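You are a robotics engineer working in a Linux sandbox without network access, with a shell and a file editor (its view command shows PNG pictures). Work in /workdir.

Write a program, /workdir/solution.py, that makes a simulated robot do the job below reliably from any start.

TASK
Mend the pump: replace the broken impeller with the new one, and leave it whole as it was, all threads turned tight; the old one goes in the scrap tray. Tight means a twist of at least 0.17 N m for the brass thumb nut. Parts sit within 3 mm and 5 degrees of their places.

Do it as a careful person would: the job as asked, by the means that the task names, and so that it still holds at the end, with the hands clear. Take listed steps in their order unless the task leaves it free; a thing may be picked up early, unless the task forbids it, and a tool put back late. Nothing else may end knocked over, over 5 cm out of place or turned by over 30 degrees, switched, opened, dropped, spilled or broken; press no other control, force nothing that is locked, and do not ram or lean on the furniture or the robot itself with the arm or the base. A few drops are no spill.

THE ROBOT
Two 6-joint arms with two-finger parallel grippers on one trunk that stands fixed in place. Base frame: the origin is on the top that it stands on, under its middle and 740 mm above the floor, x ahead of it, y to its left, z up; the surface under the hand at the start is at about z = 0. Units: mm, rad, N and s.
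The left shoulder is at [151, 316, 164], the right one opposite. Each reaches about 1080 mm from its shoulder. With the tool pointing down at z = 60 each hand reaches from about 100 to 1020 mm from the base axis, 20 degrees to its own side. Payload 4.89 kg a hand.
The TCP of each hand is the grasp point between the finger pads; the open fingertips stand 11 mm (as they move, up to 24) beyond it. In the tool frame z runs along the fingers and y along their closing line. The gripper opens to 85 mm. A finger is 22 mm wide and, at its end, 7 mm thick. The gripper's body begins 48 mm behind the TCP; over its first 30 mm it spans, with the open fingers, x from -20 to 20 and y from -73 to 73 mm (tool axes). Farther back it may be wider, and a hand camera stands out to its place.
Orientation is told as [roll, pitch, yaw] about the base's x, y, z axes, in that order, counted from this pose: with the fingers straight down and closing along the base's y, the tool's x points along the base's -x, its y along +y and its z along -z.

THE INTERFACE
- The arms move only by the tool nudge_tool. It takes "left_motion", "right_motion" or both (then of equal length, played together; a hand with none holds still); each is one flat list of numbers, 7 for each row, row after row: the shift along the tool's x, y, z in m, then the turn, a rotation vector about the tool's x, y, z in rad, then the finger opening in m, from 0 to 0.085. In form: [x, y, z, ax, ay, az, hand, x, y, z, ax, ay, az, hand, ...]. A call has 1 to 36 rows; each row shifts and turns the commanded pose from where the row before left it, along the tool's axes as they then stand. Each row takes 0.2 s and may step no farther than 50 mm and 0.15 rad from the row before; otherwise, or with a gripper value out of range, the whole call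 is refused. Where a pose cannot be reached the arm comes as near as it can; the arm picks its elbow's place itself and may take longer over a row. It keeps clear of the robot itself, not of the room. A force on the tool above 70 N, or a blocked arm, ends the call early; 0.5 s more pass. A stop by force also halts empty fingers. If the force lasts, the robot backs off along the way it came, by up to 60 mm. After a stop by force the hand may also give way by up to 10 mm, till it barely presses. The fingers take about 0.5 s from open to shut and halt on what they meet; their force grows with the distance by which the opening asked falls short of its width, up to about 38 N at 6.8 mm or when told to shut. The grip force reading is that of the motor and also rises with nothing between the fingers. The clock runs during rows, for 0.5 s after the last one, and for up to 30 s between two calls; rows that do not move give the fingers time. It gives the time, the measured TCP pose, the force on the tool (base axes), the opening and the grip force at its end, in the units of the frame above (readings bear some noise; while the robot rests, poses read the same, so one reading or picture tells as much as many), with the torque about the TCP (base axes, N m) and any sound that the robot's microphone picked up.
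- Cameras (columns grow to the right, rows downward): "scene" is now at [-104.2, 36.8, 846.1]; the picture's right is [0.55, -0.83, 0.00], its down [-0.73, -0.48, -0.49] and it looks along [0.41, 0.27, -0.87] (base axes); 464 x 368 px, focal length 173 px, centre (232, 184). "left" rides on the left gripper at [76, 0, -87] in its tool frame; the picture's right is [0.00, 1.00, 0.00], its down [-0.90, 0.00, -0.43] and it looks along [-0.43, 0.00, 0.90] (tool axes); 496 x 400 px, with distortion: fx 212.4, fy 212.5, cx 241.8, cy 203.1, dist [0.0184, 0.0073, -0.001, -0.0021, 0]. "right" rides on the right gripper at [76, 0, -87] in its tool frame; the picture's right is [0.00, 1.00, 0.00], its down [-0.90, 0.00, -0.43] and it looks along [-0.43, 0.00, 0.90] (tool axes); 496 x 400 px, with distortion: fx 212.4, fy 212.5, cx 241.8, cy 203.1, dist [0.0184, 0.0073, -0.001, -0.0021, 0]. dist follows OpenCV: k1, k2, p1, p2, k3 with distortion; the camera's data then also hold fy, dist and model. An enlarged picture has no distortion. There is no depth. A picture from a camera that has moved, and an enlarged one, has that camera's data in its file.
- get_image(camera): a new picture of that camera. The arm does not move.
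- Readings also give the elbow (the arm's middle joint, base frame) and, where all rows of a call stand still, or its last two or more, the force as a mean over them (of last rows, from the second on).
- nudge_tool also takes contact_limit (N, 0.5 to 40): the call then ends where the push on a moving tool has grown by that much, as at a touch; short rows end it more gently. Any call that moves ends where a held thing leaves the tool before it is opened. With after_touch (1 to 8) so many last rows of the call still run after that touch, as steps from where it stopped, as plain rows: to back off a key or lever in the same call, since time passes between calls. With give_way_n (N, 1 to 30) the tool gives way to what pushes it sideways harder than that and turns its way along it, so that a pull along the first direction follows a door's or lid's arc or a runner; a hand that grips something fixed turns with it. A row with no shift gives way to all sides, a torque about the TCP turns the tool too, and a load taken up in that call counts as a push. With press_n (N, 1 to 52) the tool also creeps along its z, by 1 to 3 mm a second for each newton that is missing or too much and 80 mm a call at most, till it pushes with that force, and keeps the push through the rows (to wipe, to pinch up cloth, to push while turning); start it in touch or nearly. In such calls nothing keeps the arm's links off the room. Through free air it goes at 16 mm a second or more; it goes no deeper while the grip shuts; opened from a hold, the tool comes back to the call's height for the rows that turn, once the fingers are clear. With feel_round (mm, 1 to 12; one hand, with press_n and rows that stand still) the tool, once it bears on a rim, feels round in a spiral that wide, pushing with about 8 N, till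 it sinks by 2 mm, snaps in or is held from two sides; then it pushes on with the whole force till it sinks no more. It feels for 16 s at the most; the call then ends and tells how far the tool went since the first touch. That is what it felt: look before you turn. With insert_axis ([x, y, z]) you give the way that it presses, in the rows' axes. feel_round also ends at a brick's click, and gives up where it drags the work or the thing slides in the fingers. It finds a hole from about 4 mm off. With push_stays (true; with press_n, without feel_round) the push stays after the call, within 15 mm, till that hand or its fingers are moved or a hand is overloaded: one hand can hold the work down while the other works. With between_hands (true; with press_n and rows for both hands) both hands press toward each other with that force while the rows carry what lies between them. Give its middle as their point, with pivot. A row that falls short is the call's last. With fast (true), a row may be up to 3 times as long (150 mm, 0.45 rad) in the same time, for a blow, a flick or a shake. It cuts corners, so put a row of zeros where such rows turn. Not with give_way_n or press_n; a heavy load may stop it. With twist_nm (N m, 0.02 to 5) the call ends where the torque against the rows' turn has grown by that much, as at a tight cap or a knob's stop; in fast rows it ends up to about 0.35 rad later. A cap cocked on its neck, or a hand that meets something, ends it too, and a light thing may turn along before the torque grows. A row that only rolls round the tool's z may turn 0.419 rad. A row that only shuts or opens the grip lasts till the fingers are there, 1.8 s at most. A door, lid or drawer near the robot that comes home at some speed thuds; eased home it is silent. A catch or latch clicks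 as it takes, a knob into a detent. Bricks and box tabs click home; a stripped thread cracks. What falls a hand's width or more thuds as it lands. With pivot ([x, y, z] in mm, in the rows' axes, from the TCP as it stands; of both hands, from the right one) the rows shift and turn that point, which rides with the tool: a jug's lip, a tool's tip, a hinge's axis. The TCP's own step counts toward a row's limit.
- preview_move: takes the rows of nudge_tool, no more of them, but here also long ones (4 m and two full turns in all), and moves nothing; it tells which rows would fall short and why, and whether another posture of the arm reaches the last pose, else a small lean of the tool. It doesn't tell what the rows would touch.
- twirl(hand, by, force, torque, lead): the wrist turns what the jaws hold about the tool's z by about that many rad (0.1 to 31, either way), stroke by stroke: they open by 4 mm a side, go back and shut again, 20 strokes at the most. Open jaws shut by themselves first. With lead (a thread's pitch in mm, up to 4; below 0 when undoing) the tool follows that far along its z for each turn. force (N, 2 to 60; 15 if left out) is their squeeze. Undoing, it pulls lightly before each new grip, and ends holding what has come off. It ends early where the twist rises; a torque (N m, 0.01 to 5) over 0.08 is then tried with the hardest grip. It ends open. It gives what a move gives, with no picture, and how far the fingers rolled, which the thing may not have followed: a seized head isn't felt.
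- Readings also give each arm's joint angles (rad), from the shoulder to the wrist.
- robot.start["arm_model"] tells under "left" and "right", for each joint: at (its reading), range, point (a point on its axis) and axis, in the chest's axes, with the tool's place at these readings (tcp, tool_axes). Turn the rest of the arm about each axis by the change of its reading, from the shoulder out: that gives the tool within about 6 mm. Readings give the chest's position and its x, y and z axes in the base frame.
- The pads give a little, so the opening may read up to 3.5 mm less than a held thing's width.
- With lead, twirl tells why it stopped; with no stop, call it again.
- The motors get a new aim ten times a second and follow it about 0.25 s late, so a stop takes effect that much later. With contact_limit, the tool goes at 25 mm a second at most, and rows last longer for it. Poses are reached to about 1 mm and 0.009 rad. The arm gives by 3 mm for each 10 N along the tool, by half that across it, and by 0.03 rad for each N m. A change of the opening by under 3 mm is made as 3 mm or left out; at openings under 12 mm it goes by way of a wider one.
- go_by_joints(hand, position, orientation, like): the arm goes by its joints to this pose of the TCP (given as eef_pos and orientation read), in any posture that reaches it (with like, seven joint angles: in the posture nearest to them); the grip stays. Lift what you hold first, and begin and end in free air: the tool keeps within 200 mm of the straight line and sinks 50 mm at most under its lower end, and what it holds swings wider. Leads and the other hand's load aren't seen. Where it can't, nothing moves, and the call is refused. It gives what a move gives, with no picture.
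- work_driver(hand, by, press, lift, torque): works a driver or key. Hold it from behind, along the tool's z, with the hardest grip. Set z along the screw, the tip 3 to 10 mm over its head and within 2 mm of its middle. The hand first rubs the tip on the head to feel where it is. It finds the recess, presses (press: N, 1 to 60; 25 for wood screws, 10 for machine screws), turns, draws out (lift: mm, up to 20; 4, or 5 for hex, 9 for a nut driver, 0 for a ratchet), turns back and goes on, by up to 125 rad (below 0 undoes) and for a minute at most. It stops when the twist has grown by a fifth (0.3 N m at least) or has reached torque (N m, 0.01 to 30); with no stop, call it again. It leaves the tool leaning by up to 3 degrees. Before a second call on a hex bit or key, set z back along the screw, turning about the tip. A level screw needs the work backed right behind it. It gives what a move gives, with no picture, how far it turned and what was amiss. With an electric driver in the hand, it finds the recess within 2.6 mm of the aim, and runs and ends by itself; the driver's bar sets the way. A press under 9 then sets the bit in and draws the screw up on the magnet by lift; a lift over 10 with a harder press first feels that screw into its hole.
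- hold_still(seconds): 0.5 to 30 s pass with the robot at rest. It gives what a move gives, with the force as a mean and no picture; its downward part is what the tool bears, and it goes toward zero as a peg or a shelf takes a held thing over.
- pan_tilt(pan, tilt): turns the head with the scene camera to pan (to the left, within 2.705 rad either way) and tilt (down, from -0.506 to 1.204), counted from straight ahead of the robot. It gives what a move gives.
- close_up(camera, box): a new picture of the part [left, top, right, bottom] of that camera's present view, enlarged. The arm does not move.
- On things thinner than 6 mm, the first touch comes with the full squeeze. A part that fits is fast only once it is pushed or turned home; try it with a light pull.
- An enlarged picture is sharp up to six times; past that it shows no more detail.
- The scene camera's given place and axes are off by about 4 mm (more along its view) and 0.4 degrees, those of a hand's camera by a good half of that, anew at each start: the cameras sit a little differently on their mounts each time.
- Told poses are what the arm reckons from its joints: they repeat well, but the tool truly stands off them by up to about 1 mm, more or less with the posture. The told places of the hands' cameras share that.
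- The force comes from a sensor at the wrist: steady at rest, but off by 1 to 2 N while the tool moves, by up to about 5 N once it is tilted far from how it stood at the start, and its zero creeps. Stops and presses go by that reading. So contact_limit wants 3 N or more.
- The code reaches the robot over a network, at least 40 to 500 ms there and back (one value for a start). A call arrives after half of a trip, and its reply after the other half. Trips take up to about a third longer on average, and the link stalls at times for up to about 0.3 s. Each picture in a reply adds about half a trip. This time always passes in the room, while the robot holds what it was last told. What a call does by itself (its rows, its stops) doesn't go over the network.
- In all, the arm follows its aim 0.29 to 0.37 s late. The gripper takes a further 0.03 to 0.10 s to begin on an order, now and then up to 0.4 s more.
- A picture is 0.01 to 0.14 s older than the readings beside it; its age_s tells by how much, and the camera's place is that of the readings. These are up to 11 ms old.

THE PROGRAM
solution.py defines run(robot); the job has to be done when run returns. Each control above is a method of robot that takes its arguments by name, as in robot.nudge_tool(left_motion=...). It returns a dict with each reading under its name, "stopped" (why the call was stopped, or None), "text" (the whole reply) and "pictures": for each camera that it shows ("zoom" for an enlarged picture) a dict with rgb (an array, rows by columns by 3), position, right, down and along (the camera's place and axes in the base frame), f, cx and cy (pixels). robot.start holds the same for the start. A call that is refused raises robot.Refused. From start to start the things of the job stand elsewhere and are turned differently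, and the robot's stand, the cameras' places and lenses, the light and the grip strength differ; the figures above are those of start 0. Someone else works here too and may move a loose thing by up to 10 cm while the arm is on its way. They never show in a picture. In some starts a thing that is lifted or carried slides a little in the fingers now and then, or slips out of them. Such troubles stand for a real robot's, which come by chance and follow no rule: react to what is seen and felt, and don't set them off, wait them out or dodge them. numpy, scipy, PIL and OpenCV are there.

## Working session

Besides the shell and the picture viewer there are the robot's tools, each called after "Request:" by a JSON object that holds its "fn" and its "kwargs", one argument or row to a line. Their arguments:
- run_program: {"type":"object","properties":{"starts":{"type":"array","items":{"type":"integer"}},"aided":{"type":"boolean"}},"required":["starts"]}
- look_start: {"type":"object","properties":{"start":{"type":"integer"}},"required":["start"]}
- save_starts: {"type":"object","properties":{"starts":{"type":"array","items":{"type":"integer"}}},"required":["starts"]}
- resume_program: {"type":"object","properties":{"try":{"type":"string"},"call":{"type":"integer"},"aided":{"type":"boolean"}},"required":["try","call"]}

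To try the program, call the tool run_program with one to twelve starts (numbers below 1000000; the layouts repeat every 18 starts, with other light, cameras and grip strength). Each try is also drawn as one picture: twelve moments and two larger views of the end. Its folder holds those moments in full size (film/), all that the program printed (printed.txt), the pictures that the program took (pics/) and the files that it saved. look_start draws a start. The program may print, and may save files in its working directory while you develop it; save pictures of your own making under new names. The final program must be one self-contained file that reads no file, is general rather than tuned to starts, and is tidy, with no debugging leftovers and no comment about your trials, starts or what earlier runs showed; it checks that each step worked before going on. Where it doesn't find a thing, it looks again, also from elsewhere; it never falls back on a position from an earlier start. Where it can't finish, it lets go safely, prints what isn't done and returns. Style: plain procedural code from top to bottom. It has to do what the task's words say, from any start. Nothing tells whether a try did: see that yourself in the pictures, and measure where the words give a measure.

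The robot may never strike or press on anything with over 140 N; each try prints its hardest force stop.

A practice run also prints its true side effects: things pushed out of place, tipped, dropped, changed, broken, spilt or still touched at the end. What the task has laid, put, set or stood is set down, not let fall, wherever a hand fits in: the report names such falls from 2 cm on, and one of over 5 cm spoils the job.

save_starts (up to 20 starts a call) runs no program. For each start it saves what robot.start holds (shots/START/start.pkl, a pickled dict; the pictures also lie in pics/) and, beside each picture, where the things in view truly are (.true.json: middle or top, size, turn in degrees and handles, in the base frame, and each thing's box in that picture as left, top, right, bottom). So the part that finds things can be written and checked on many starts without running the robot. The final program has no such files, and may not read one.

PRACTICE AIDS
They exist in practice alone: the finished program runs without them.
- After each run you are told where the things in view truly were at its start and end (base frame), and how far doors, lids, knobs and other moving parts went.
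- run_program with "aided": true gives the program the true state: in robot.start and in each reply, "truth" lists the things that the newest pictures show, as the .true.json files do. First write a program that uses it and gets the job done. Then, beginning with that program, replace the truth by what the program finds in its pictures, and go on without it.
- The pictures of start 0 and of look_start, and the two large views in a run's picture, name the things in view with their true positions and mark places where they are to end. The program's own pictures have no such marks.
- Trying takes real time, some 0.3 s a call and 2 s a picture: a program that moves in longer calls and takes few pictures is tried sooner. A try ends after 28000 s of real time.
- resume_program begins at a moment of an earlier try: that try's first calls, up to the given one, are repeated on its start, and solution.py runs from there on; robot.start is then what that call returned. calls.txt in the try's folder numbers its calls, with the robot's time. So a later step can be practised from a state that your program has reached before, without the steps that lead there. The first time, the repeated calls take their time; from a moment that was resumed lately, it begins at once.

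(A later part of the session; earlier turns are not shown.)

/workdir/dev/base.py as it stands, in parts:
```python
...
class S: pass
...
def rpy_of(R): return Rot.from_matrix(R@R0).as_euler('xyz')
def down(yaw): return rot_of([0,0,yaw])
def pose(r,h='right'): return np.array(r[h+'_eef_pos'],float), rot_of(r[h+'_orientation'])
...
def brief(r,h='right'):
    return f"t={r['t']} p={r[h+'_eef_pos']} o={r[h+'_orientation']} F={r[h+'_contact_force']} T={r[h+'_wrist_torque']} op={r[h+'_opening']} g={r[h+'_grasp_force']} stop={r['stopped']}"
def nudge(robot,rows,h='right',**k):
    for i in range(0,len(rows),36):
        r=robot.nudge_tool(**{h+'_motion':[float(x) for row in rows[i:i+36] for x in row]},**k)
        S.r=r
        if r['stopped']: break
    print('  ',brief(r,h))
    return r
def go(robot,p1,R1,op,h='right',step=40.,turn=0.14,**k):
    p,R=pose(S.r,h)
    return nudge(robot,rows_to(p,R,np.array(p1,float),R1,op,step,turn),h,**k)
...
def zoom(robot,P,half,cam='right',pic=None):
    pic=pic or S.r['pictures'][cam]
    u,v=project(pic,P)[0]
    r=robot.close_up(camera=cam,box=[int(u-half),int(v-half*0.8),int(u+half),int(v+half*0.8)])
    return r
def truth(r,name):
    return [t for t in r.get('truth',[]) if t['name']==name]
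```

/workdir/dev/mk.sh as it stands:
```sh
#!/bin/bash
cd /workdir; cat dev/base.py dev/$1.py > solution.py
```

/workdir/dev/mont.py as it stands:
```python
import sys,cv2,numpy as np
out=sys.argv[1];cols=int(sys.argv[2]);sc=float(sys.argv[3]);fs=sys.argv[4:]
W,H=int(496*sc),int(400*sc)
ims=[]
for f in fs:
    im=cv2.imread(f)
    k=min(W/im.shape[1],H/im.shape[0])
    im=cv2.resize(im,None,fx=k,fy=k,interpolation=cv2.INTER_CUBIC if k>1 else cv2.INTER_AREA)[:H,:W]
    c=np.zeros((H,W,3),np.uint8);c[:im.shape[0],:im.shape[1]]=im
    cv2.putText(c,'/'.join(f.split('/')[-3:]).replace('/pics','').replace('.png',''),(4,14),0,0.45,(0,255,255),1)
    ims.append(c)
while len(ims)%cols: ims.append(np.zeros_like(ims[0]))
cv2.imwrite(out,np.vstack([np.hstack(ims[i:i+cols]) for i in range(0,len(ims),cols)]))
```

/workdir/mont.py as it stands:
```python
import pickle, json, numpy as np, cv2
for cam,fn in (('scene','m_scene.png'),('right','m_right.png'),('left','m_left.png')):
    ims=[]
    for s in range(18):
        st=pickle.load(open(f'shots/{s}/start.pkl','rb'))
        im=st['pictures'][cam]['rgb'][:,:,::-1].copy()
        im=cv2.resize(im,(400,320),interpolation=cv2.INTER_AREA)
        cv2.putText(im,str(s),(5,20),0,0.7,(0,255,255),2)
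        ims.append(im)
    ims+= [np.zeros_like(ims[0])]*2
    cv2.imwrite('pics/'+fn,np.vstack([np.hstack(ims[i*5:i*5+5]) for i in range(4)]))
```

Request:
{"fn": "run_program", "kwargs": {
  "starts": [0],
  "aided": true
}}

```text
start 0: the program ran to its end; ended at 119 s after 29 calls; force stops 0; side effects: none; picture: runs/004_start0/film.png
truly, at the start (base frame, mm): pump housing middle [343.0, 241.0, 105.0], turned -135.0 degrees; new impeller middle [239.0, 102.0, 24.0], turned 151.0 degrees; brass thumb nut middle [388.0, 268.0, 116.0], turned -135.0 degrees; brass thumb nut middle [315.0, 195.0, 116.0], turned -135.0 degrees; pump scrap top [562.0, 371.0, 15.0], turned -135.0 degrees; drain pump motor middle [350.0, 230.0, 65.0], turned -135.0 degrees; green work board middle [343.0, 237.0, 9.0], turned -135.0 degrees; scrap tray middle [562.0, 371.0, 22.0], turned -135.0 degrees
truly, at the end (base frame, mm): pump housing middle [343.0, 240.0, 105.0], turned -135.0 degrees; new impeller middle [239.0, 102.0, 24.0], turned 151.0 degrees; brass thumb nut middle [388.0, 268.0, 116.0], turned -135.0 degrees; brass thumb nut middle [315.0, 195.0, 119.0], turned 26.0 degrees; broken impeller middle [350.0, 230.0, 87.0], turned -135.0 degrees; pump scrap top [562.0, 371.0, 15.0], turned -135.0 degrees; drain pump motor middle [350.0, 230.0, 65.0], turned -135.0 degrees; green work board middle [343.0, 237.0, 9.0], turned -135.0 degrees; scrap tray middle [562.0, 371.0, 22.0], turned -135.0 degrees
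long as the tool got
   t=32.8 p=[419.2, 150.7, 45.0] o=[0.0, 0.0, 0.787] F=[-0.7, -1.1, 0.0] T=[0.17, -0.1, -0.01] op=0.0 g=27.3 stop=None
   t=34.1 p=[419.2, 150.7, 44.9] o=[0.0, 0.0, 0.787] F=[-0.5, -1.1, 0.1] T=[0.17, -0.08, -0.02] op=0.0 g=26.9 stop=None
touch 0
   t=37.3 p=[419.2, 150.7, 34.6] o=[0.0, 0.002, 0.787] F=[-0.6, -1.1, 1.3] T=[0.14, -0.07, 0.02] op=0.0 g=27.8 stop=stopped in row 13 (right hand): the force on the tool changed by as much as was asked; the commanded pose now lies on the row's line, as far along as the tool got
['t: 37.3', 'left_eef_pos: [452.7, 587.4, 307.0]'] stopped in row 13 (right hand): the force on the tool changed by as much as was asked; the commanded pose now lies on the row's line, as far along as the tool got
   t=39.3 p=[420.0, 149.9, 200.4] o=[0.0, 0.0, 0.787] F=[0.1, -1.0, 0.2] T=[0.16, 0.01, -0.02] op=40.0 g=0.2 stop=None
   t=40.6 p=[315.6, 195.6, 189.6] o=[-0.004, 0.0, 0.787] F=[-0.2, -1.1, 0.0] T=[0.18, -0.03, 0.01] op=40.0 g=0.0 stop=None
   t=41.5 p=[315.0, 195.4, 150.1] o=[0.0, 0.002, 0.787] F=[-0.1, -1.0, 1.2] T=[0.16, 0.0, 0.0] op=40.0 g=0.0 stop=None
   t=42.9 p=[315.3, 195.1, 137.1] o=[0.007, 0.0, 0.778] F=[-0.3, -0.5, 0.8] T=[0.07, -0.04, 0.0] op=40.0 g=0.0 stop=None
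   t=44.6 p=[315.5, 194.9, 137.3] o=[0.007, 0.0, 0.778] F=[0.3, -0.8, 1.8] T=[0.0, 0.02, -0.04] op=24.8 g=22.1 stop=None
t: 118.5
left_eef_pos: [452.7, 587.4, 307.0]
left_orientation: [0.0, 0.002, -0.002]
left_contact_force: [0.0, 0.3, 0.0]
left_mean force: [0.14, 0.23, 0.04]
left_wrist_torque: [-0.03, 0.0, 0.01]
left_opening: 85.2
left_grasp_force: 0.1
left_joint angles: [-0.723, -0.201, 0.0, 1.852, 1.648, 1.573, -0.724]
left_elbow: [1.0, 359.1, 580.0]
right_eef_pos: [314.9, 195.0, 140.7]
right_orientation: [0.014, -0.007, -2.714]
right_contact_force: [0.1, -0.8, 0.5]
right_mean force: [-0.14, -0.88, 0.53]
right_wrist_torque: [0.12, 0.02, 0.01]
right_opening: 37.9
right_grasp_force: 0.1
right_joint angles: [0.979, 0.48, 0.0, 1.503, 1.969, 1.58, -2.592]
right_elbow: [163.9, -253.0, 540.8]
chest position: [-0.1, -0.0, 164.2]
chest axes: [[1.0, 0.0, 0.0], [0.0, 1.0, 0.0], [0.0, 0.0, 1.0]]
head pan, tilt: [0.585, 1.054]
fingers rolled: -15.376
strokes: 7
[{'name': 'brass thumb nut', 'centre': [388.0, 268.0, 116.0], 'size': [25.0, 25.0, 17.0], 'yaw': -135.0, 'tilt': 0, 'foot_top_z': [108.0, 125.0]}, {'name': 'brass thumb nut', 'centre': [315.0, 195.0, 119.0], 'size': [25.0, 25.0, 17.0], 'yaw': 26.0, 'tilt': 0, 'foot_top_z': [110.0, 127.0]}]
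```

```bash
cd /workdir; grep -A1 '^touch' runs/004_start0/printed.txt | cut -c1-150;  python3 dev/mont.py pics/a.png 2 1.3 $(ls runs/004_start0/pics/*_right.png | tail -4); cat runs/004_start0/calls.txt | tail
```

```text
touch 85
   t=7.5 p=[419.4, 150.0, 39.0] o=[0.007, -0.002, 0.787] F=[-0.6, -0.2, 1.0] T=[0.04, -0.08, -0.01] op=85.2 g=0.1 stop=stopped in row 10 (right hand):
--
touch 45
   t=13.8 p=[421.1, 149.6, 32.7] o=[-0.002, 0.0, 0.787] F=[-0.2, -0.6, 0.9] T=[0.11, -0.03, 0.0] op=45.1 g=0.3 stop=stopped in row 15 (right hand): th
--
touch 33
   t=19.4 p=[419.9, 150.0, 34.1] o=[-0.002, 0.0, 0.787] F=[-0.3, -0.8, 1.0] T=[0.13, -0.02, -0.01] op=33.1 g=0.0 stop=stopped in row 13 (right hand): 
--
touch 24
   t=25.4 p=[419.8, 149.9, 34.9] o=[0.0, 0.0, 0.779] F=[-0.3, -0.3, 1.3] T=[0.06, -0.03, -0.01] op=24.4 g=0.0 stop=stopped in row 13 (right hand): the
--
touch 13
   t=31.3 p=[420.0, 149.8, 35.3] o=[0.0, 0.002, 0.787] F=[-0.9, -0.5, 1.1] T=[0.06, -0.09, -0.01] op=13.2 g=0.0 stop=stopped in row 12 (right hand): t
--
touch 0
   t=37.3 p=[419.2, 150.7, 34.6] o=[0.0, 0.002, 0.787] F=[-0.6, -1.1, 1.3] T=[0.14, -0.07, 0.02] op=0.0 g=27.8 stop=stopped in row 13 (right hand): th
20 39.3 s nudge_tool
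21 40.6 s nudge_tool
22 41.5 s nudge_tool
23 41.6 s get_image
24 42.9 s nudge_tool
25 43.0 s get_image
26 44.6 s nudge_tool
27 44.7 s get_image
28 118.5 s twirl
29 118.7 s get_image
```

View /workdir/pics/a.png

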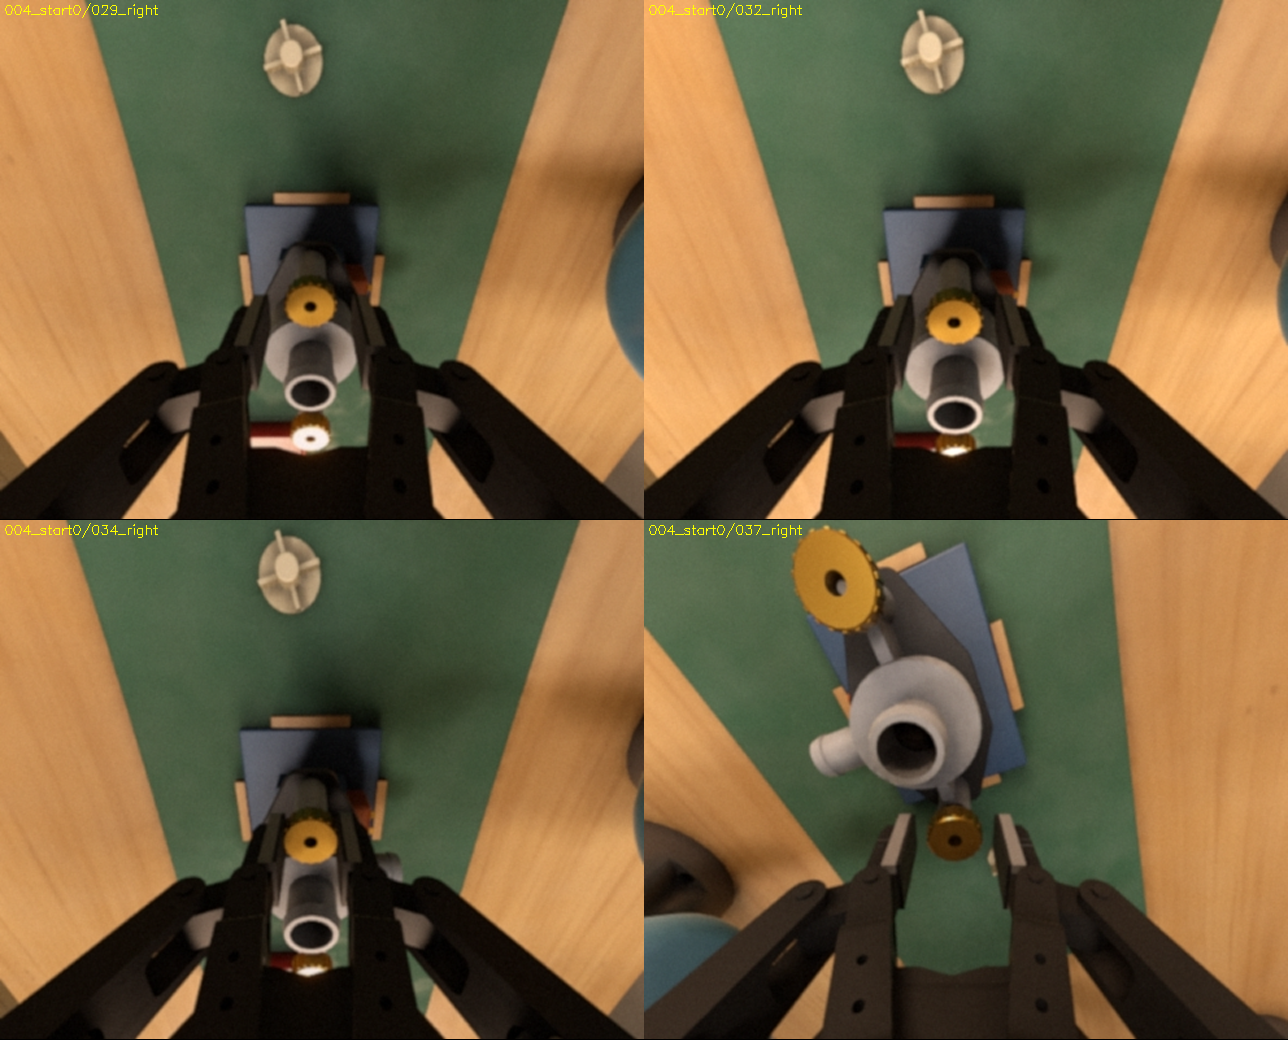

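```bash
cd /workdir; cat > dev/e4.py <<'E'
def tail(r):
    t=r['text'].split('\n'); i=[k for k,l in enumerate(t) if l.startswith('head pan')][0]
    return t[i+1:]
def run(robot):
    S.r=robot.start
    for i in range(6):
        r=robot.twirl(hand='right',by=-31,force=20,lead=-1.0); S.r=r
        print(brief(r),tail(r))
        print([k for k in r.keys() if not k.startswith('left')])
        r2=robot.get_image(camera='right')
        print(truth(r2,'brass thumb nut'))
        if r['right_grasp_force']>5: break
E
dev/mk.sh e4
```

```text
(no output)
```

Request:
{"fn": "resume_program", "kwargs": {
  "try": "004_start0",
  "call": 28,
  "aided": true
}}

```text
start 0: the program ran to its end; ended at 240 s after 4 calls; force stops 0; side effects: pump nut1 is still touched; picture: runs/005_start0/film.png
truly, at the start (base frame, mm): pump housing middle [343.0, 241.0, 105.0], turned -135.0 degrees; new impeller middle [239.0, 102.0, 24.0], turned 151.0 degrees; brass thumb nut middle [388.0, 268.0, 116.0], turned -135.0 degrees; brass thumb nut middle [315.0, 195.0, 116.0], turned -135.0 degrees; pump scrap top [562.0, 371.0, 15.0], turned -135.0 degrees; drain pump motor middle [350.0, 230.0, 65.0], turned -135.0 degrees; green work board middle [343.0, 237.0, 9.0], turned -135.0 degrees; scrap tray middle [562.0, 371.0, 22.0], turned -135.0 degrees
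truly, at the end (base frame, mm): pump housing middle [343.0, 240.0, 105.0], turned -135.0 degrees; new impeller middle [239.0, 102.0, 24.0], turned 151.0 degrees; brass thumb nut middle [388.0, 268.0, 116.0], turned -135.0 degrees; brass thumb nut middle [315.0, 195.0, 127.0], turned 27.0 degrees; broken impeller middle [350.0, 230.0, 87.0], turned -135.0 degrees; pump scrap top [562.0, 371.0, 15.0], turned -135.0 degrees; drain pump motor middle [350.0, 230.0, 65.0], turned -135.0 degrees; green work board middle [343.0, 237.0, 9.0], turned -135.0 degrees; scrap tray middle [562.0, 371.0, 22.0], turned -135.0 degrees
t=194.7 p=[315.2, 195.1, 142.6] o=[0.012, -0.007, -2.717] F=[0.1, -0.1, -0.2] T=[0.02, 0.02, -0.02] op=37.9 g=0.0 stop=None ['fingers rolled: -15.708', 'strokes: 6']
['stopped', 'text', 't', 'right_eef_pos', 'right_orientation', 'right_contact_force', 'right_mean force', 'right_wrist_torque', 'right_opening', 'right_grasp_force', 'right_joint angles', 'right_elbow', 'chest position', 'chest axes', 'head pan, tilt', 'fingers rolled', 'strokes', 'truth', 'pictures']
[{'name': 'brass thumb nut', 'centre': [388.0, 268.0, 116.0], 'size': [25.0, 25.0, 17.0], 'yaw': -135.0, 'tilt': 0, 'foot_top_z': [108.0, 125.0]}, {'name': 'brass thumb nut', 'centre': [315.0, 195.0, 121.0], 'size': [25.0, 25.0, 17.0], 'yaw': -153.0, 'tilt': 0, 'foot_top_z': [113.0, 130.0]}]
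t=239.6 p=[315.8, 194.9, 148.0] o=[-0.003, -0.01, -2.718] F=[0.2, -0.3, -0.5] T=[0.04, 0.01, 0.0] op=24.8 g=37.8 stop=it has come off its thread and is still held ['fingers rolled: -9.425', 'strokes: 4', 'stopped: it has come off its thread and is still held']
['stopped', 'text', 't', 'right_eef_pos', 'right_orientation', 'right_contact_force', 'right_wrist_torque', 'right_opening', 'right_grasp_force', 'right_joint angles', 'right_elbow', 'chest position', 'chest axes', 'head pan, tilt', 'fingers rolled', 'strokes', 'truth', 'pictures']
[{'name': 'brass thumb nut', 'centre': [388.0, 268.0, 116.0], 'size': [25.0, 25.0, 17.0], 'yaw': -135.0, 'tilt': 0, 'foot_top_z': [108.0, 125.0]}, {'name': 'brass thumb nut', 'centre': [315.0, 195.0, 127.0], 'size': [25.0, 25.0, 17.0], 'yaw': 27.0, 'tilt': 1, 'foot_top_z': [118.0, 136.0]}]
```

```bash
cd /workdir; cat >> dev/base.py <<'E'
def tail(r):
    t=r['text'].split('\n'); i=[k for k,l in enumerate(t) if l.startswith('head pan')][0]
    return t[i+1:]
def shift(robot,d,op,n=1,still=0,**k):
    p,R=pose(S.r)
    v=R.T@np.array(d,float)/1000/n
    return nudge(robot,[list(v)+[0,0,0,op/1000]]*n+[[0,0,0,0,0,0,op/1000]]*still,**k)
def roll_rows(a,op):
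    n=int(np.ceil(abs(a)/0.415))
    return [[0,0,0,0,0,a/n,op/1000]]*n
def still(op,n=1): return [[0,0,0,0,0,0,op/1000]]*n
E
cat > dev/e5.py <<'E'
def run(robot):
    S.r=robot.start
    N=np.array([315.3,195.0,0])
    r=go(robot,N+[0,0,190],down(np.pi/4),40)
    for d in [(0.3,0,0)]*4+[(-0.3,0,0)]*4+[(0,0.3,0)]*4+[(0,-0.3,0)]*4+[(0,0,0.3)]*3+[(0,0,-0.3)]*3:
        print(d,end=''); shift(robot,d,40)
    print('still'); nudge(robot,still(40,3))
    j6=S.r['right_joint angles'][6]
    r=nudge(robot,roll_rows(2.95-j6,40)); print(r['right_joint angles'],tail(r))
    p,R=pose(r); yaw=rpy_of(R)[2]
    r=go(robot,N+[0,0,138],down(yaw),36)
    r=go(robot,N+[0,0,138],down(yaw),36)
    for k in range(8):
        print('stroke',k)
        r=nudge(robot,still(0,3))
        r=nudge(robot,roll_rows(-5.9,0)+still(0,3)); print(r['right_joint angles'],tail(r),r.get('right_mean force'))
        f0=r['right_contact_force'][2]
        r=shift(robot,(0,0,2.5),0,still=3); print(r.get('right_mean force'))
        if r['right_mean force'][2]>-2.5: break
        r=nudge(robot,[[0,0,0.0015,0,0,0,0]]+still(36,1)+roll_rows(5.9,36))
    r=robot.get_image(camera='right')
    print(truth(r,'brass thumb nut'))
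E
dev/mk.sh e5
```

```text
(no output)
```

Request:
{"fn": "run_program", "kwargs": {
  "starts": [0],
  "aided": true
}}

```text
start 0: the program ran to its end; ended at 35 s after 31 calls; force stops 0; side effects: pump nut1 is still touched; picture: runs/006_start0/film.png
truly, at the start (base frame, mm): pump housing middle [343.0, 241.0, 105.0], turned -135.0 degrees; new impeller middle [239.0, 102.0, 24.0], turned 151.0 degrees; brass thumb nut middle [388.0, 268.0, 116.0], turned -135.0 degrees; brass thumb nut middle [315.0, 195.0, 116.0], turned -135.0 degrees; pump scrap top [562.0, 371.0, 15.0], turned -135.0 degrees; drain pump motor middle [350.0, 230.0, 65.0], turned -135.0 degrees; green work board middle [343.0, 237.0, 9.0], turned -135.0 degrees; scrap tray middle [562.0, 371.0, 22.0], turned -135.0 degrees
truly, at the end (base frame, mm): pump housing middle [343.0, 241.0, 105.0], turned -135.0 degrees; new impeller middle [239.0, 102.0, 24.0], turned 151.0 degrees; brass thumb nut middle [388.0, 268.0, 116.0], turned -135.0 degrees; brass thumb nut middle [315.0, 195.0, 117.0], turned -157.0 degrees; broken impeller middle [350.0, 230.0, 87.0], turned -135.0 degrees; pump scrap top [562.0, 371.0, 15.0], turned -135.0 degrees; drain pump motor middle [350.0, 230.0, 65.0], turned -135.0 degrees; green work board middle [343.0, 237.0, 9.0], turned -135.0 degrees; scrap tray middle [562.0, 371.0, 22.0], turned -135.0 degrees
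9.6] o=[0.0, -0.002, 0.785] F=[-0.2, -0.6, -0.1] T=[0.1, -0.01, 0.0] op=40.4 g=0.0 stop=None
(0, -0.3, 0)   t=15.8 p=[314.9, 195.8, 189.6] o=[0.0, -0.002, 0.785] F=[0.0, -0.8, -0.2] T=[0.13, 0.01, -0.01] op=40.4 g=0.1 stop=None
(0, -0.3, 0)   t=16.7 p=[315.5, 194.9, 189.7] o=[0.0, -0.002, 0.785] F=[-0.8, -0.4, 0.1] T=[0.07, -0.1, 0.0] op=40.0 g=0.0 stop=None
(0, 0, 0.3)   t=17.7 p=[315.4, 194.6, 190.7] o=[0.0, -0.002, 0.785] F=[-0.6, -0.5, -0.5] T=[0.09, -0.09, -0.01] op=40.4 g=0.1 stop=None
(0, 0, 0.3)   t=18.6 p=[315.4, 194.6, 190.6] o=[0.0, -0.002, 0.785] F=[-0.7, -0.1, -0.2] T=[0.03, -0.09, -0.01] op=40.4 g=0.1 stop=None
(0, 0, 0.3)   t=19.5 p=[315.4, 194.6, 190.6] o=[0.0, -0.002, 0.785] F=[-0.7, -0.4, -0.1] T=[0.06, -0.09, 0.0] op=40.4 g=0.1 stop=None
(0, 0, -0.3)   t=20.4 p=[315.4, 194.6, 190.6] o=[0.0, -0.002, 0.785] F=[-0.6, -0.2, -0.4] T=[0.04, -0.08, -0.01] op=40.4 g=0.0 stop=None
(0, 0, -0.3)   t=21.3 p=[315.4, 194.6, 190.6] o=[0.0, -0.002, 0.785] F=[-0.6, -0.2, 0.0] T=[0.03, -0.09, 0.0] op=40.4 g=0.0 stop=None
(0, 0, -0.3)   t=22.3 p=[315.4, 194.6, 190.6] o=[0.0, -0.002, 0.785] F=[-0.8, -0.3, -0.4] T=[0.07, -0.1, -0.01] op=40.4 g=0.1 stop=None
still
   t=23.6 p=[315.4, 194.6, 190.7] o=[0.0, -0.002, 0.785] F=[-0.5, -0.4, -0.3] T=[0.06, -0.07, 0.0] op=40.4 g=0.1 stop=None
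   t=25.7 p=[315.4, 195.1, 189.6] o=[-0.002, -0.003, -1.981] F=[-0.2, 0.1, 0.4] T=[-0.01, -0.03, -0.01] op=40.4 g=0.1 stop=None
[0.974, 0.435, 0.0, 1.44, 1.871, 1.569, 2.955] []
   t=26.8 p=[315.6, 195.1, 138.5] o=[0.004, 0.004, -1.977] F=[-0.8, -0.7, 1.1] T=[0.1, -0.11, 0.0] op=36.0 g=0.1 stop=None
   t=27.8 p=[315.2, 195.0, 137.8] o=[-0.002, -0.002, -1.977] F=[-0.5, -0.6, 0.5] T=[0.09, -0.07, -0.01] op=36.4 g=0.1 stop=None
stroke 0
   t=29.3 p=[315.1, 194.8, 138.0] o=[-0.002, -0.002, -1.979] F=[0.3, -1.5, 1.2] T=[0.03, -0.2, 0.03] op=24.8 g=38.0 stop=None
   t=33.6 p=[314.9, 194.8, 139.0] o=[0.0, -0.003, -2.36] F=[0.3, -1.5, 2.9] T=[0.12, -0.02, -0.03] op=24.8 g=37.9 stop=None
[0.974, 0.476, 0.0, 1.517, 1.99, 1.569, -2.948] [] [0.31, -1.64, 2.97]
   t=35.1 p=[314.9, 194.8, 139.0] o=[0.0, -0.003, -2.365] F=[0.2, -0.7, -2.8] T=[0.15, -0.02, 0.03] op=24.8 g=37.8 stop=None
[0.28, -0.5, -2.32]
[{'name': 'brass thumb nut', 'centre': [388.0, 268.0, 116.0], 'size': [25.0, 25.0, 17.0], 'yaw': -135.0, 'tilt': 0, 'foot_top_z': [108.0, 125.0]}, {'name': 'brass thumb nut', 'centre': [315.0, 195.0, 117.0], 'size': [25.0, 25.0, 17.0], 'yaw': -157.0, 'tilt': 0, 'foot_top_z': [109.0, 126.0]}]
```

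```bash
cat /workdir/runs/006_start0/printed.txt | cut -c1-250
```

```text
   t=2.0 p=[315.1, 195.3, 189.8] o=[0.002, -0.002, 0.785] F=[-0.2, -0.6, 0.4] T=[0.1, -0.02, 0.0] op=40.0 g=0.1 stop=None
(0.3, 0, 0)   t=2.9 p=[315.5, 194.8, 189.6] o=[0.0, -0.002, 0.785] F=[0.0, -0.8, -0.2] T=[0.11, 0.02, -0.02] op=40.0 g=0.1 stop=None
(0.3, 0, 0)   t=3.9 p=[315.5, 194.8, 189.6] o=[0.0, -0.002, 0.785] F=[-0.2, -0.8, -0.1] T=[0.11, -0.03, -0.01] op=40.0 g=0.0 stop=None
(0.3, 0, 0)   t=4.8 p=[315.5, 194.8, 189.6] o=[0.0, -0.002, 0.785] F=[0.1, -0.6, -0.1] T=[0.08, 0.02, -0.01] op=40.0 g=0.0 stop=None
(0.3, 0, 0)   t=5.8 p=[316.5, 195.1, 189.6] o=[0.0, -0.002, 0.785] F=[-0.1, -0.4, 0.3] T=[0.06, -0.01, -0.01] op=40.0 g=0.1 stop=None
(-0.3, 0, 0)   t=6.7 p=[316.4, 195.2, 189.7] o=[0.0, -0.002, 0.785] F=[0.1, -0.9, 0.5] T=[0.13, 0.01, -0.01] op=40.0 g=0.1 stop=None
(-0.3, 0, 0)   t=7.6 p=[316.4, 195.2, 189.6] o=[0.0, -0.002, 0.785] F=[-0.1, -0.6, 0.2] T=[0.09, -0.02, -0.01] op=40.0 g=0.1 stop=None
(-0.3, 0, 0)   t=8.5 p=[315.5, 194.7, 189.6] o=[0.0, -0.002, 0.785] F=[0.0, -1.0, 0.2] T=[0.15, 0.01, 0.0] op=40.0 g=0.1 stop=None
(-0.3, 0, 0)   t=9.4 p=[315.5, 194.7, 189.5] o=[0.0, -0.002, 0.785] F=[0.1, -0.8, 0.3] T=[0.13, 0.01, 0.0] op=40.0 g=0.1 stop=None
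(0, 0.3, 0)   t=10.4 p=[315.5, 194.7, 189.5] o=[0.0, -0.002, 0.785] F=[0.0, -0.8, 0.1] T=[0.13, 0.0, -0.01] op=40.0 g=0.1 stop=None
(0, 0.3, 0)   t=11.3 p=[314.9, 195.9, 189.5] o=[0.0, -0.002, 0.785] F=[0.0, -0.7, -0.3] T=[0.1, 0.02, 0.0] op=40.4 g=0.1 stop=None
(0, 0.3, 0)   t=12.2 p=[314.9, 195.9, 189.6] o=[0.0, -0.002, 0.785] F=[0.0, -0.5, 0.0] T=[0.08, 0.01, 0.0] op=40.4 g=0.1 stop=None
(0, 0.3, 0)   t=13.1 p=[314.9, 195.8, 189.6] o=[0.0, -0.002, 0.785] F=[0.1, -0.8, -0.1] T=[0.11, 0.03, 0.0] op=40.4 g=0.0 stop=None
(0, -0.3, 0)   t=14.0 p=[314.9, 195.8, 189.6] o=[0.0, -0.002, 0.785] F=[0.2, -0.8, 0.0] T=[0.13, 0.03, 0.0] op=40.4 g=0.1 stop=None
(0, -0.3, 0)   t=14.9 p=[314.9, 195.8, 189.6] o=[0.0, -0.002, 0.785] F=[-0.2, -0.6, -0.1] T=[0.1, -0.01, 0.0] op=40.4 g=0.0 stop=None
(0, -0.3, 0)   t=15.8 p=[314.9, 195.8, 189.6] o=[0.0, -0.002, 0.785] F=[0.0, -0.8, -0.2] T=[0.13, 0.01, -0.01] op=40.4 g=0.1 stop=None
(0, -0.3, 0)   t=16.7 p=[315.5, 194.9, 189.7] o=[0.0, -0.002, 0.785] F=[-0.8, -0.4, 0.1] T=[0.07, -0.1, 0.0] op=40.0 g=0.0 stop=None
(0, 0, 0.3)   t=17.7 p=[315.4, 194.6, 190.7] o=[0.0, -0.002, 0.785] F=[-0.6, -0.5, -0.5] T=[0.09, -0.09, -0.01] op=40.4 g=0.1 stop=None
(0, 0, 0.3)   t=18.6 p=[315.4, 194.6, 190.6] o=[0.0, -0.002, 0.785] F=[-0.7, -0.1, -0.2] T=[0.03, -0.09, -0.01] op=40.4 g=0.1 stop=None
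(0, 0, 0.3)   t=19.5 p=[315.4, 194.6, 190.6] o=[0.0, -0.002, 0.785] F=[-0.7, -0.4, -0.1] T=[0.06, -0.09, 0.0] op=40.4 g=0.1 stop=None
(0, 0, -0.3)   t=20.4 p=[315.4, 194.6, 190.6] o=[0.0, -0.002, 0.785] F=[-0.6, -0.2, -0.4] T=[0.04, -0.08, -0.01] op=40.4 g=0.0 stop=None
(0, 0, -0.3)   t=21.3 p=[315.4, 194.6, 190.6] o=[0.0, -0.002, 0.785] F=[-0.6, -0.2, 0.0] T=[0.03, -0.09, 0.0] op=40.4 g=0.0 stop=None
(0, 0, -0.3)   t=22.3 p=[315.4, 194.6, 190.6] o=[0.0, -0.002, 0.785] F=[-0.8, -0.3, -0.4] T=[0.07, -0.1, -0.01] op=40.4 g=0.1 stop=None
still
   t=23.6 p=[315.4, 194.6, 190.7] o=[0.0, -0.002, 0.785] F=[-0.5, -0.4, -0.3] T=[0.06, -0.07, 0.0] op=40.4 g=0.1 stop=None
   t=25.7 p=[315.4, 195.1, 189.6] o=[-0.002, -0.003, -1.981] F=[-0.2, 0.1, 0.4] T=[-0.01, -0.03, -0.01] op=40.4 g=0.1 stop=None
[0.974, 0.435, 0.0, 1.44, 1.871, 1.569, 2.955] []
   t=26.8 p=[315.6, 195.1, 138.5] o=[0.004, 0.004, -1.977] F=[-0.8, -0.7, 1.1] T=[0.1, -0.11, 0.0] op=36.0 g=0.1 stop=None
   t=27.8 p=[315.2, 195.0, 137.8] o=[-0.002, -0.002, -1.977] F=[-0.5, -0.6, 0.5] T=[0.09, -0.07, -0.01] op=36.4 g=0.1 stop=None
stroke 0
   t=29.3 p=[315.1, 194.8, 138.0] o=[-0.002, -0.002, -1.979] F=[0.3, -1.5, 1.2] T=[0.03, -0.2, 0.03] op=24.8 g=38.0 stop=None
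   t=33.6 p=[314.9, 194.8, 139.0] o=[0.0, -0.003, -2.36] F=[0.3, -1.5, 2.9] T=[0.12, -0.02, -0.03] op=24.8 g=37.9 stop=None
[0.974, 0.476, 0.0, 1.517, 1.99, 1.569, -2.948] [] [0.31, -1.64, 2.97]
   t=35.1 p=[314.9, 194.8, 139.0] o=[0.0, -0.003, -2.365] F=[0.2, -0.7, -2.8] T=[0.15, -0.02, 0.03] op=24.8 g=37.8 stop=None
[0.28, -0.5, -2.32]
[{'name': 'brass thumb nut', 'centre': [388.0, 268.0, 116.0], 'size': [25.0, 25.0, 17.0], 'yaw': -135.0, 'tilt': 0, 'foot_top_z': [108.0, 125.0]}, {'name': 'brass thumb nut', 'centre': [315.0, 195.0, 117.0], 'size': [25.0, 25.0, 17.0], 'yaw': -157.0,
```

```bash
cd /workdir; cat >> dev/base.py <<'E'
def yaw_now(): return rpy_of(pose(S.r)[1])[2]
def j6(): return S.r['right_joint angles'][6]
def roll_to_j6(robot,q,op):
    if abs(q-j6())>0.01: return nudge(robot,roll_rows(q-j6(),op))
def roll_to_yaw(robot,yaw,op):
    d=-((yaw-yaw_now()+np.pi)%(2*np.pi)-np.pi)
    q=j6()+d
    if q>3.0: q-=2*np.pi
    if q<-3.0: q+=2*np.pi
    return roll_to_j6(robot,q,op)
def fine(robot,p,op,yaw=None,tol=0.6,n=3):
    yaw=yaw_now() if yaw is None else yaw
    for i in range(n):
        go(robot,p,down(yaw),op)
        if np.linalg.norm((pose(S.r)[0]-p)[:2])<tol: break
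def snap(robot,P=None,half=60):
    r=robot.get_image(camera='right'); pic=r['pictures']['right']
    if P is not None: zoom(robot,P,half,pic=pic)
    return r
def show(r,*names):
    for t in r.get('truth',[]):
        if any(n in t['name'] for n in names): print('   TRUE',t['name'],t.get('centre'),t['yaw'],t.get('tilt'),t.get('foot_top_z'))
E
cat > dev/e6.py <<'E'
def undo(robot,N,spot):
    go(robot,N+[0,0,190],down(yaw_now()),36)
    roll_to_j6(robot,2.95,36)
    fine(robot,N+[0,0,138.5],36)
    for k in range(10):
        if k<5:
            r=nudge(robot,still(0,2)+roll_rows(-5.8,0)+still(0,1)+[[0,0,-0.00092,0,0,0,0]]+still(36,1)+roll_rows(5.8,36))
            continue
        r=nudge(robot,still(0,2)+roll_rows(-5.8,0)+still(0,3))
        z0=pose(r)[0][2]
        r=shift(robot,(0,0,4),0,n=2,still=3); print(k,r.get('right_mean force'),pose(r)[0][2]-z0)
        if r['right_mean force'][2]>-3: break
        r=nudge(robot,[[0,0,0.003,0,0,0,0]]+still(36,1)+roll_rows(5.8,36))
    shift(robot,(0,0,40),0,n=4)
    r=snap(robot,N+[0,0,118],42); show(r,'nut')
    go(robot,np.r_[spot,190],down(yaw_now()),0)
    roll_to_yaw(robot,np.pi/4,0)
    go(robot,np.r_[spot,50],down(np.pi/4),0)
    go(robot,np.r_[spot,35],down(np.pi/4),0,step=1.0,contact_limit=3)
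    nudge(robot,still(40,2))
    shift(robot,(0,0,50),40,n=2)
    r=snap(robot,np.r_[spot,20],42); show(r,'nut')
    shift(robot,(0,0,110),40,n=3)
def run(robot):
    S.r=robot.start
    undo(robot,np.array([315.2,195.0,0]),(300,60))
    undo(robot,np.array([388.0,268.0,0]),(370,110))
    C=np.array([350,230,0.])
    go(robot,C+[0,0,200],down(np.pi/4),45)
    snap(robot,C+[0,0,110],90)
    fine(robot,C+[0,0,139],45)
    nudge(robot,still(0,3))
    shift(robot,(0,0,10),0,n=5,still=3)
    shift(robot,(0,0,50),0,n=5,still=3)
    r=snap(robot); show(r,'housing','impeller','motor')
    spot=np.array([170,30,0.])
    go(robot,spot+[0,0,200],down(np.pi/4),0)
    go(robot,spot+[0,0,85],down(np.pi/4),0)
    go(robot,spot+[0,0,70],down(np.pi/4),0,step=1.0,contact_limit=3)
    nudge(robot,still(45,2))
    shift(robot,(0,0,120),45,n=3)
    r=snap(robot); show(r,'housing','impeller','motor')
    go(robot,C+[0,0,200],down(np.pi/4),45)
    go(robot,C+[0,0,165],down(np.pi/4),85)
    r=snap(robot,C+[0,0,90],90); show(r,'housing','impeller','motor')
    roll_to_yaw(robot,3*np.pi/4,85)
    r=snap(robot,C+[0,0,90],90)
    r=snap(robot,C+[0,0,90],42)
E
dev/mk.sh e6
```

```text
(no output)
```

Request:
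{"fn": "run_program", "kwargs": {
  "starts": [0],
  "aided": true
}}

```text
start 0: the program ran to its end; ended at 179 s after 76 calls; force stops 0; side effects: none; picture: runs/007_start0/film.png
truly, at the start (base frame, mm): pump housing middle [343.0, 241.0, 105.0], turned -135.0 degrees; new impeller middle [239.0, 102.0, 24.0], turned 151.0 degrees; brass thumb nut middle [388.0, 268.0, 116.0], turned -135.0 degrees; brass thumb nut middle [315.0, 195.0, 116.0], turned -135.0 degrees; pump scrap top [562.0, 371.0, 15.0], turned -135.0 degrees; drain pump motor middle [350.0, 230.0, 65.0], turned -135.0 degrees; green work board middle [343.0, 237.0, 9.0], turned -135.0 degrees; scrap tray middle [562.0, 371.0, 22.0], turned -135.0 degrees
truly, at the end (base frame, mm): pump housing middle [162.0, 40.0, 42.0], turned -135.0 degrees; new impeller middle [239.0, 102.0, 24.0], turned 151.0 degrees; brass thumb nut middle [370.0, 110.0, 20.0], turned -143.0 degrees; brass thumb nut middle [301.0, 60.0, 20.0], turned -145.0 degrees; broken impeller middle [350.0, 230.0, 87.0], turned -135.0 degrees; pump scrap top [562.0, 371.0, 15.0], turned -135.0 degrees; drain pump motor middle [350.0, 230.0, 65.0], turned -135.0 degrees; green work board middle [343.0, 237.0, 9.0], turned -135.0 degrees; scrap tray middle [562.0, 371.0, 22.0], turned -135.0 degrees
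.1, -0.8, 0.7] T=[0.12, 0.03, -0.01] op=44.4 g=0.0 stop=None
   t=157.3 p=[350.5, 230.2, 138.9] o=[0.007, 0.0, 0.782] F=[-0.3, -0.7, 0.6] T=[0.12, -0.04, -0.01] op=44.4 g=0.0 stop=None
   t=158.8 p=[350.6, 230.2, 139.1] o=[0.007, -0.002, 0.782] F=[0.4, -0.9, 0.2] T=[0.12, 0.06, 0.0] op=28.3 g=37.6 stop=None
   t=161.1 p=[350.4, 230.2, 148.9] o=[0.009, -0.002, 0.782] F=[0.2, -0.6, -1.0] T=[0.1, 0.02, 0.0] op=28.3 g=37.7 stop=None
   t=163.5 p=[349.8, 230.0, 199.0] o=[0.009, -0.002, 0.782] F=[0.4, -0.4, -0.7] T=[0.05, 0.06, -0.01] op=28.3 g=37.4 stop=None
   TRUE pump housing [342.0, 240.0, 164.0] -135.0 0 [134.0, 195.0]
   TRUE new impeller [239.0, 102.0, 24.0] 151.0 0 [11.0, 37.0]
   TRUE broken impeller [350.0, 230.0, 87.0] -135.0 0 [74.0, 100.0]
   TRUE drain pump motor [350.0, 230.0, 65.0] -135.0 0 [11.0, 118.0]
   t=165.8 p=[170.6, 29.3, 199.7] o=[0.002, -0.004, 0.791] F=[-0.1, -0.4, -0.3] T=[0.06, -0.02, -0.01] op=28.3 g=37.9 stop=None
   t=167.2 p=[170.6, 29.2, 85.0] o=[0.0, 0.002, 0.782] F=[-0.4, -0.5, 0.1] T=[0.08, -0.06, 0.01] op=28.3 g=37.8 stop=None
   t=170.2 p=[169.9, 29.8, 76.3] o=[0.002, 0.002, 0.784] F=[-0.2, 0.2, 0.3] T=[0.06, 0.0, 0.02] op=28.3 g=37.6 stop=stopped in row 12 (right hand): the force on the tool changed by as much as was asked; the commanded pose now lies on the row's line, as far along as the tool got
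   t=171.5 p=[169.9, 29.8, 76.3] o=[0.0, 0.002, 0.784] F=[0.0, -0.1, 0.5] T=[0.03, -0.01, -0.01] op=45.6 g=0.0 stop=None
   t=172.8 p=[169.3, 30.4, 196.2] o=[0.002, 0.0, 0.784] F=[-0.1, -0.5, 0.5] T=[0.08, -0.02, -0.01] op=45.6 g=0.0 stop=None
   TRUE pump housing [162.0, 40.0, 42.0] -135.0 0 [11.0, 72.0]
   TRUE new impeller [239.0, 102.0, 24.0] 151.0 0 [11.0, 37.0]
   TRUE broken impeller [350.0, 230.0, 87.0] -135.0 0 [74.0, 100.0]
   TRUE drain pump motor [350.0, 230.0, 65.0] -135.0 0 [11.0, 118.0]
   t=175.1 p=[349.9, 230.1, 199.5] o=[-0.004, 0.002, 0.784] F=[-0.2, -1.3, -0.2] T=[0.2, -0.05, 0.0] op=45.6 g=0.1 stop=None
   t=176.6 p=[349.6, 229.7, 165.2] o=[-0.003, 0.0, 0.792] F=[0.5, -0.6, 0.6] T=[0.09, 0.07, -0.02] op=85.2 g=0.1 stop=None
   TRUE pump housing [162.0, 40.0, 42.0] -135.0 0 [11.0, 72.0]
   TRUE new impeller [239.0, 102.0, 24.0] 151.0 0 [11.0, 37.0]
   TRUE broken impeller [350.0, 230.0, 87.0] -135.0 0 [74.0, 100.0]
   TRUE drain pump motor [350.0, 230.0, 65.0] -135.0 0 [11.0, 118.0]
   t=178.5 p=[349.6, 229.6, 165.2] o=[-0.002, -0.002, 2.354] F=[-0.3, -1.1, 1.3] T=[0.17, -0.05, 0.0] op=85.2 g=0.0 stop=None
```

```bash
cd /workdir;  sed 's/ stop=None//' runs/007_start0/printed.txt | cut -c1-150 | head -40;  python3 dev/mont.py pics/a.png 3 1.2 runs/007_start0/pics/*_zoom.png
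```

```text
   t=2.0 p=[315.3, 195.1, 190.2] o=[0.0, 0.0, 0.0] F=[0.1, -0.4, 0.6] T=[0.07, 0.01, -0.01] op=36.0 g=0.1
   t=3.9 p=[315.4, 194.8, 189.7] o=[-0.002, 0.0, -1.976] F=[0.1, -0.3, 0.2] T=[0.05, 0.02, -0.01] op=36.0 g=0.1
   t=5.0 p=[315.9, 195.2, 138.6] o=[-0.002, -0.002, -1.976] F=[-0.2, -1.2, 1.0] T=[0.17, -0.02, 0.0] op=36.0 g=0.1
   t=5.9 p=[314.7, 194.6, 138.9] o=[-0.002, 0.0, -1.976] F=[0.3, -0.8, 0.3] T=[0.12, 0.06, 0.0] op=36.0 g=0.1
   t=6.8 p=[315.4, 195.2, 138.7] o=[0.003, 0.007, -1.976] F=[0.2, -1.0, 1.3] T=[0.16, 0.01, -0.01] op=36.0 g=0.1
   t=14.6 p=[315.7, 195.6, 139.2] o=[0.005, -0.002, -1.979] F=[-0.7, -0.2, 0.5] T=[0.03, -0.09, -0.01] op=36.4 g=0.1
   t=22.3 p=[315.4, 195.5, 139.7] o=[0.007, 0.0, -1.974] F=[-0.1, -0.2, 0.0] T=[0.04, 0.0, -0.01] op=36.4 g=0.0
   t=30.0 p=[315.4, 195.5, 140.8] o=[0.003, -0.002, -1.978] F=[-0.5, -0.6, 0.1] T=[0.09, -0.07, 0.0] op=36.4 g=0.1
   t=37.7 p=[315.4, 195.4, 141.5] o=[0.004, 0.002, -1.975] F=[-0.1, -1.0, 0.2] T=[0.18, -0.02, 0.01] op=36.4 g=0.0
   t=45.4 p=[315.3, 195.7, 142.9] o=[0.005, 0.0, -1.977] F=[-0.4, -0.6, 0.2] T=[0.1, -0.05, 0.0] op=36.4 g=0.1
   t=50.1 p=[315.1, 195.3, 143.8] o=[0.002, 0.003, -2.45] F=[-0.9, -1.3, 2.9] T=[0.09, -0.03, -0.02] op=24.4 g=37.5
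   t=51.9 p=[315.1, 195.3, 143.8] o=[0.002, 0.003, -2.454] F=[0.4, -0.2, -8.6] T=[0.12, -0.02, 0.02] op=24.4 g=37.9
5 [0.45, 0.09, -7.89] 0.0
   t=56.0 p=[314.7, 195.3, 143.7] o=[0.007, -0.002, -1.974] F=[-0.5, -0.5, 0.1] T=[0.09, -0.07, 0.0] op=36.4 g=0.1
   t=60.7 p=[314.9, 195.6, 144.6] o=[0.0, 0.003, -2.452] F=[-0.1, -1.0, 2.6] T=[0.07, 0.01, -0.01] op=24.4 g=37.7
   t=62.4 p=[314.7, 195.7, 147.3] o=[0.0, 0.005, -2.457] F=[0.1, -0.8, -0.7] T=[0.13, 0.01, 0.0] op=24.4 g=37.4
6 [0.07, -0.75, -0.59] 2.700000000000017
   t=63.9 p=[314.6, 195.4, 187.8] o=[0.0, 0.005, -2.457] F=[-0.3, -0.6, -0.4] T=[0.09, -0.04, -0.02] op=24.4 g=37.7
   TRUE brass thumb nut [388.0, 268.0, 116.0] -135.0 0 [108.0, 125.0]
   TRUE brass thumb nut [315.0, 195.0, 166.0] 29.0 1 [157.0, 174.0]
   t=65.8 p=[300.2, 59.6, 190.9] o=[0.002, 0.002, -2.457] F=[-0.2, -0.3, -0.1] T=[0.05, -0.01, 0.0] op=24.4 g=37.9
   t=68.1 p=[300.4, 59.9, 190.1] o=[0.0, 0.002, 0.789] F=[-0.3, -0.9, -0.3] T=[0.14, -0.02, 0.0] op=24.4 g=37.9
   t=69.6 p=[300.4, 60.3, 50.3] o=[-0.003, -0.002, 0.781] F=[-0.3, -0.3, 0.0] T=[0.05, -0.04, 0.0] op=24.4 g=37.8
   t=72.7 p=[300.5, 60.2, 41.6] o=[-0.002, -0.002, 0.787] F=[0.1, -0.4, 0.9] T=[0.08, 0.01, 0.0] op=24.4 g=37.8 stop=stopped in row 12 (right hand): t
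   t=74.0 p=[300.5, 60.2, 41.5] o=[-0.003, -0.002, 0.787] F=[0.2, -0.2, 0.6] T=[0.04, 0.03, 0.0] op=40.4 g=0.1
   t=75.2 p=[300.3, 60.0, 91.7] o=[-0.003, -0.002, 0.787] F=[0.0, -0.1, -0.3] T=[0.04, -0.01, -0.01] op=40.4 g=0.0
   TRUE brass thumb nut [301.0, 60.0, 20.0] -145.0 0 [11.0, 28.0]
   t=76.9 p=[300.7, 60.2, 201.9] o=[-0.002, -0.002, 0.787] F=[-0.7, -0.1, -0.3] T=[0.04, -0.09, -0.01] op=40.4 g=0.1
   t=78.9 p=[388.1, 268.3, 188.9] o=[0.0, 0.007, 0.787] F=[-0.6, -0.7, 0.0] T=[0.13, -0.09, -0.02] op=36.4 g=0.0
   t=81.1 p=[388.8, 267.8, 188.9] o=[0.0, 0.002, -2.005] F=[-0.2, -0.3, 0.0] T=[0.06, -0.03, -0.01] op=36.4 g=0.0
   t=82.2 p=[387.9, 267.3, 138.8] o=[-0.002, -0.002, -2.004] F=[-0.4, -0.7, 0.8] T=[0.1, -0.05, 0.0] op=36.4 g=0.1
   t=83.1 p=[387.5, 268.3, 138.7] o=[-0.002, 0.0, -2.004] F=[-0.3, -0.4, 0.6] T=[0.06, -0.05, 0.0] op=36.4 g=0.3
   t=91.2 p=[388.1, 268.7, 139.3] o=[-0.001, -0.005, -2.002] F=[-0.5, -0.7, 0.3] T=[0.11, -0.07, -0.02] op=36.4 g=0.0
   t=98.9 p=[387.9, 268.8, 140.3] o=[-0.002, -0.004, -2.007] F=[0.1, -0.1, 0.0] T=[0.04, 0.0, 0.01] op=36.4 g=0.1
   t=107.0 p=[388.1, 268.6, 141.1] o=[-0.002, -0.004, -2.006] F=[0.3, -1.0, 0.5] T=[0.14, 0.02, 0.0] op=36.4 g=0.1
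   t=114.7 p=[388.1, 268.7, 141.9] o=[-0.002, 0.0, -2.005] F=[-0.4, -0.8, -0.1] T=[0.12, -0.06, 0.0] op=36.4 g=0.0
   t=122.5 p=[388.2, 268.8, 143.6] o=[-0.002, 0.0, -2.004] F=[-0.3, -0.3, 0.4] T=[0.06, -0.05, 0.0] op=36.4 g=0.0
   t=127.2 p=[388.6, 268.7, 144.5] o=[0.003, 0.0, -2.482] F=[2.4, 0.4, 2.0] T=[0.29, -0.09, 0.0] op=24.4 g=38.1
   t=128.9 p=[388.6, 268.6, 144.5] o=[0.003, -0.002, -2.482] F=[3.5, 1.3, -3.8] T=[0.34, -0.11, 0.02] op=24.4 g=37.7
5 [3.36, 1.28, -3.68] 0.0
```

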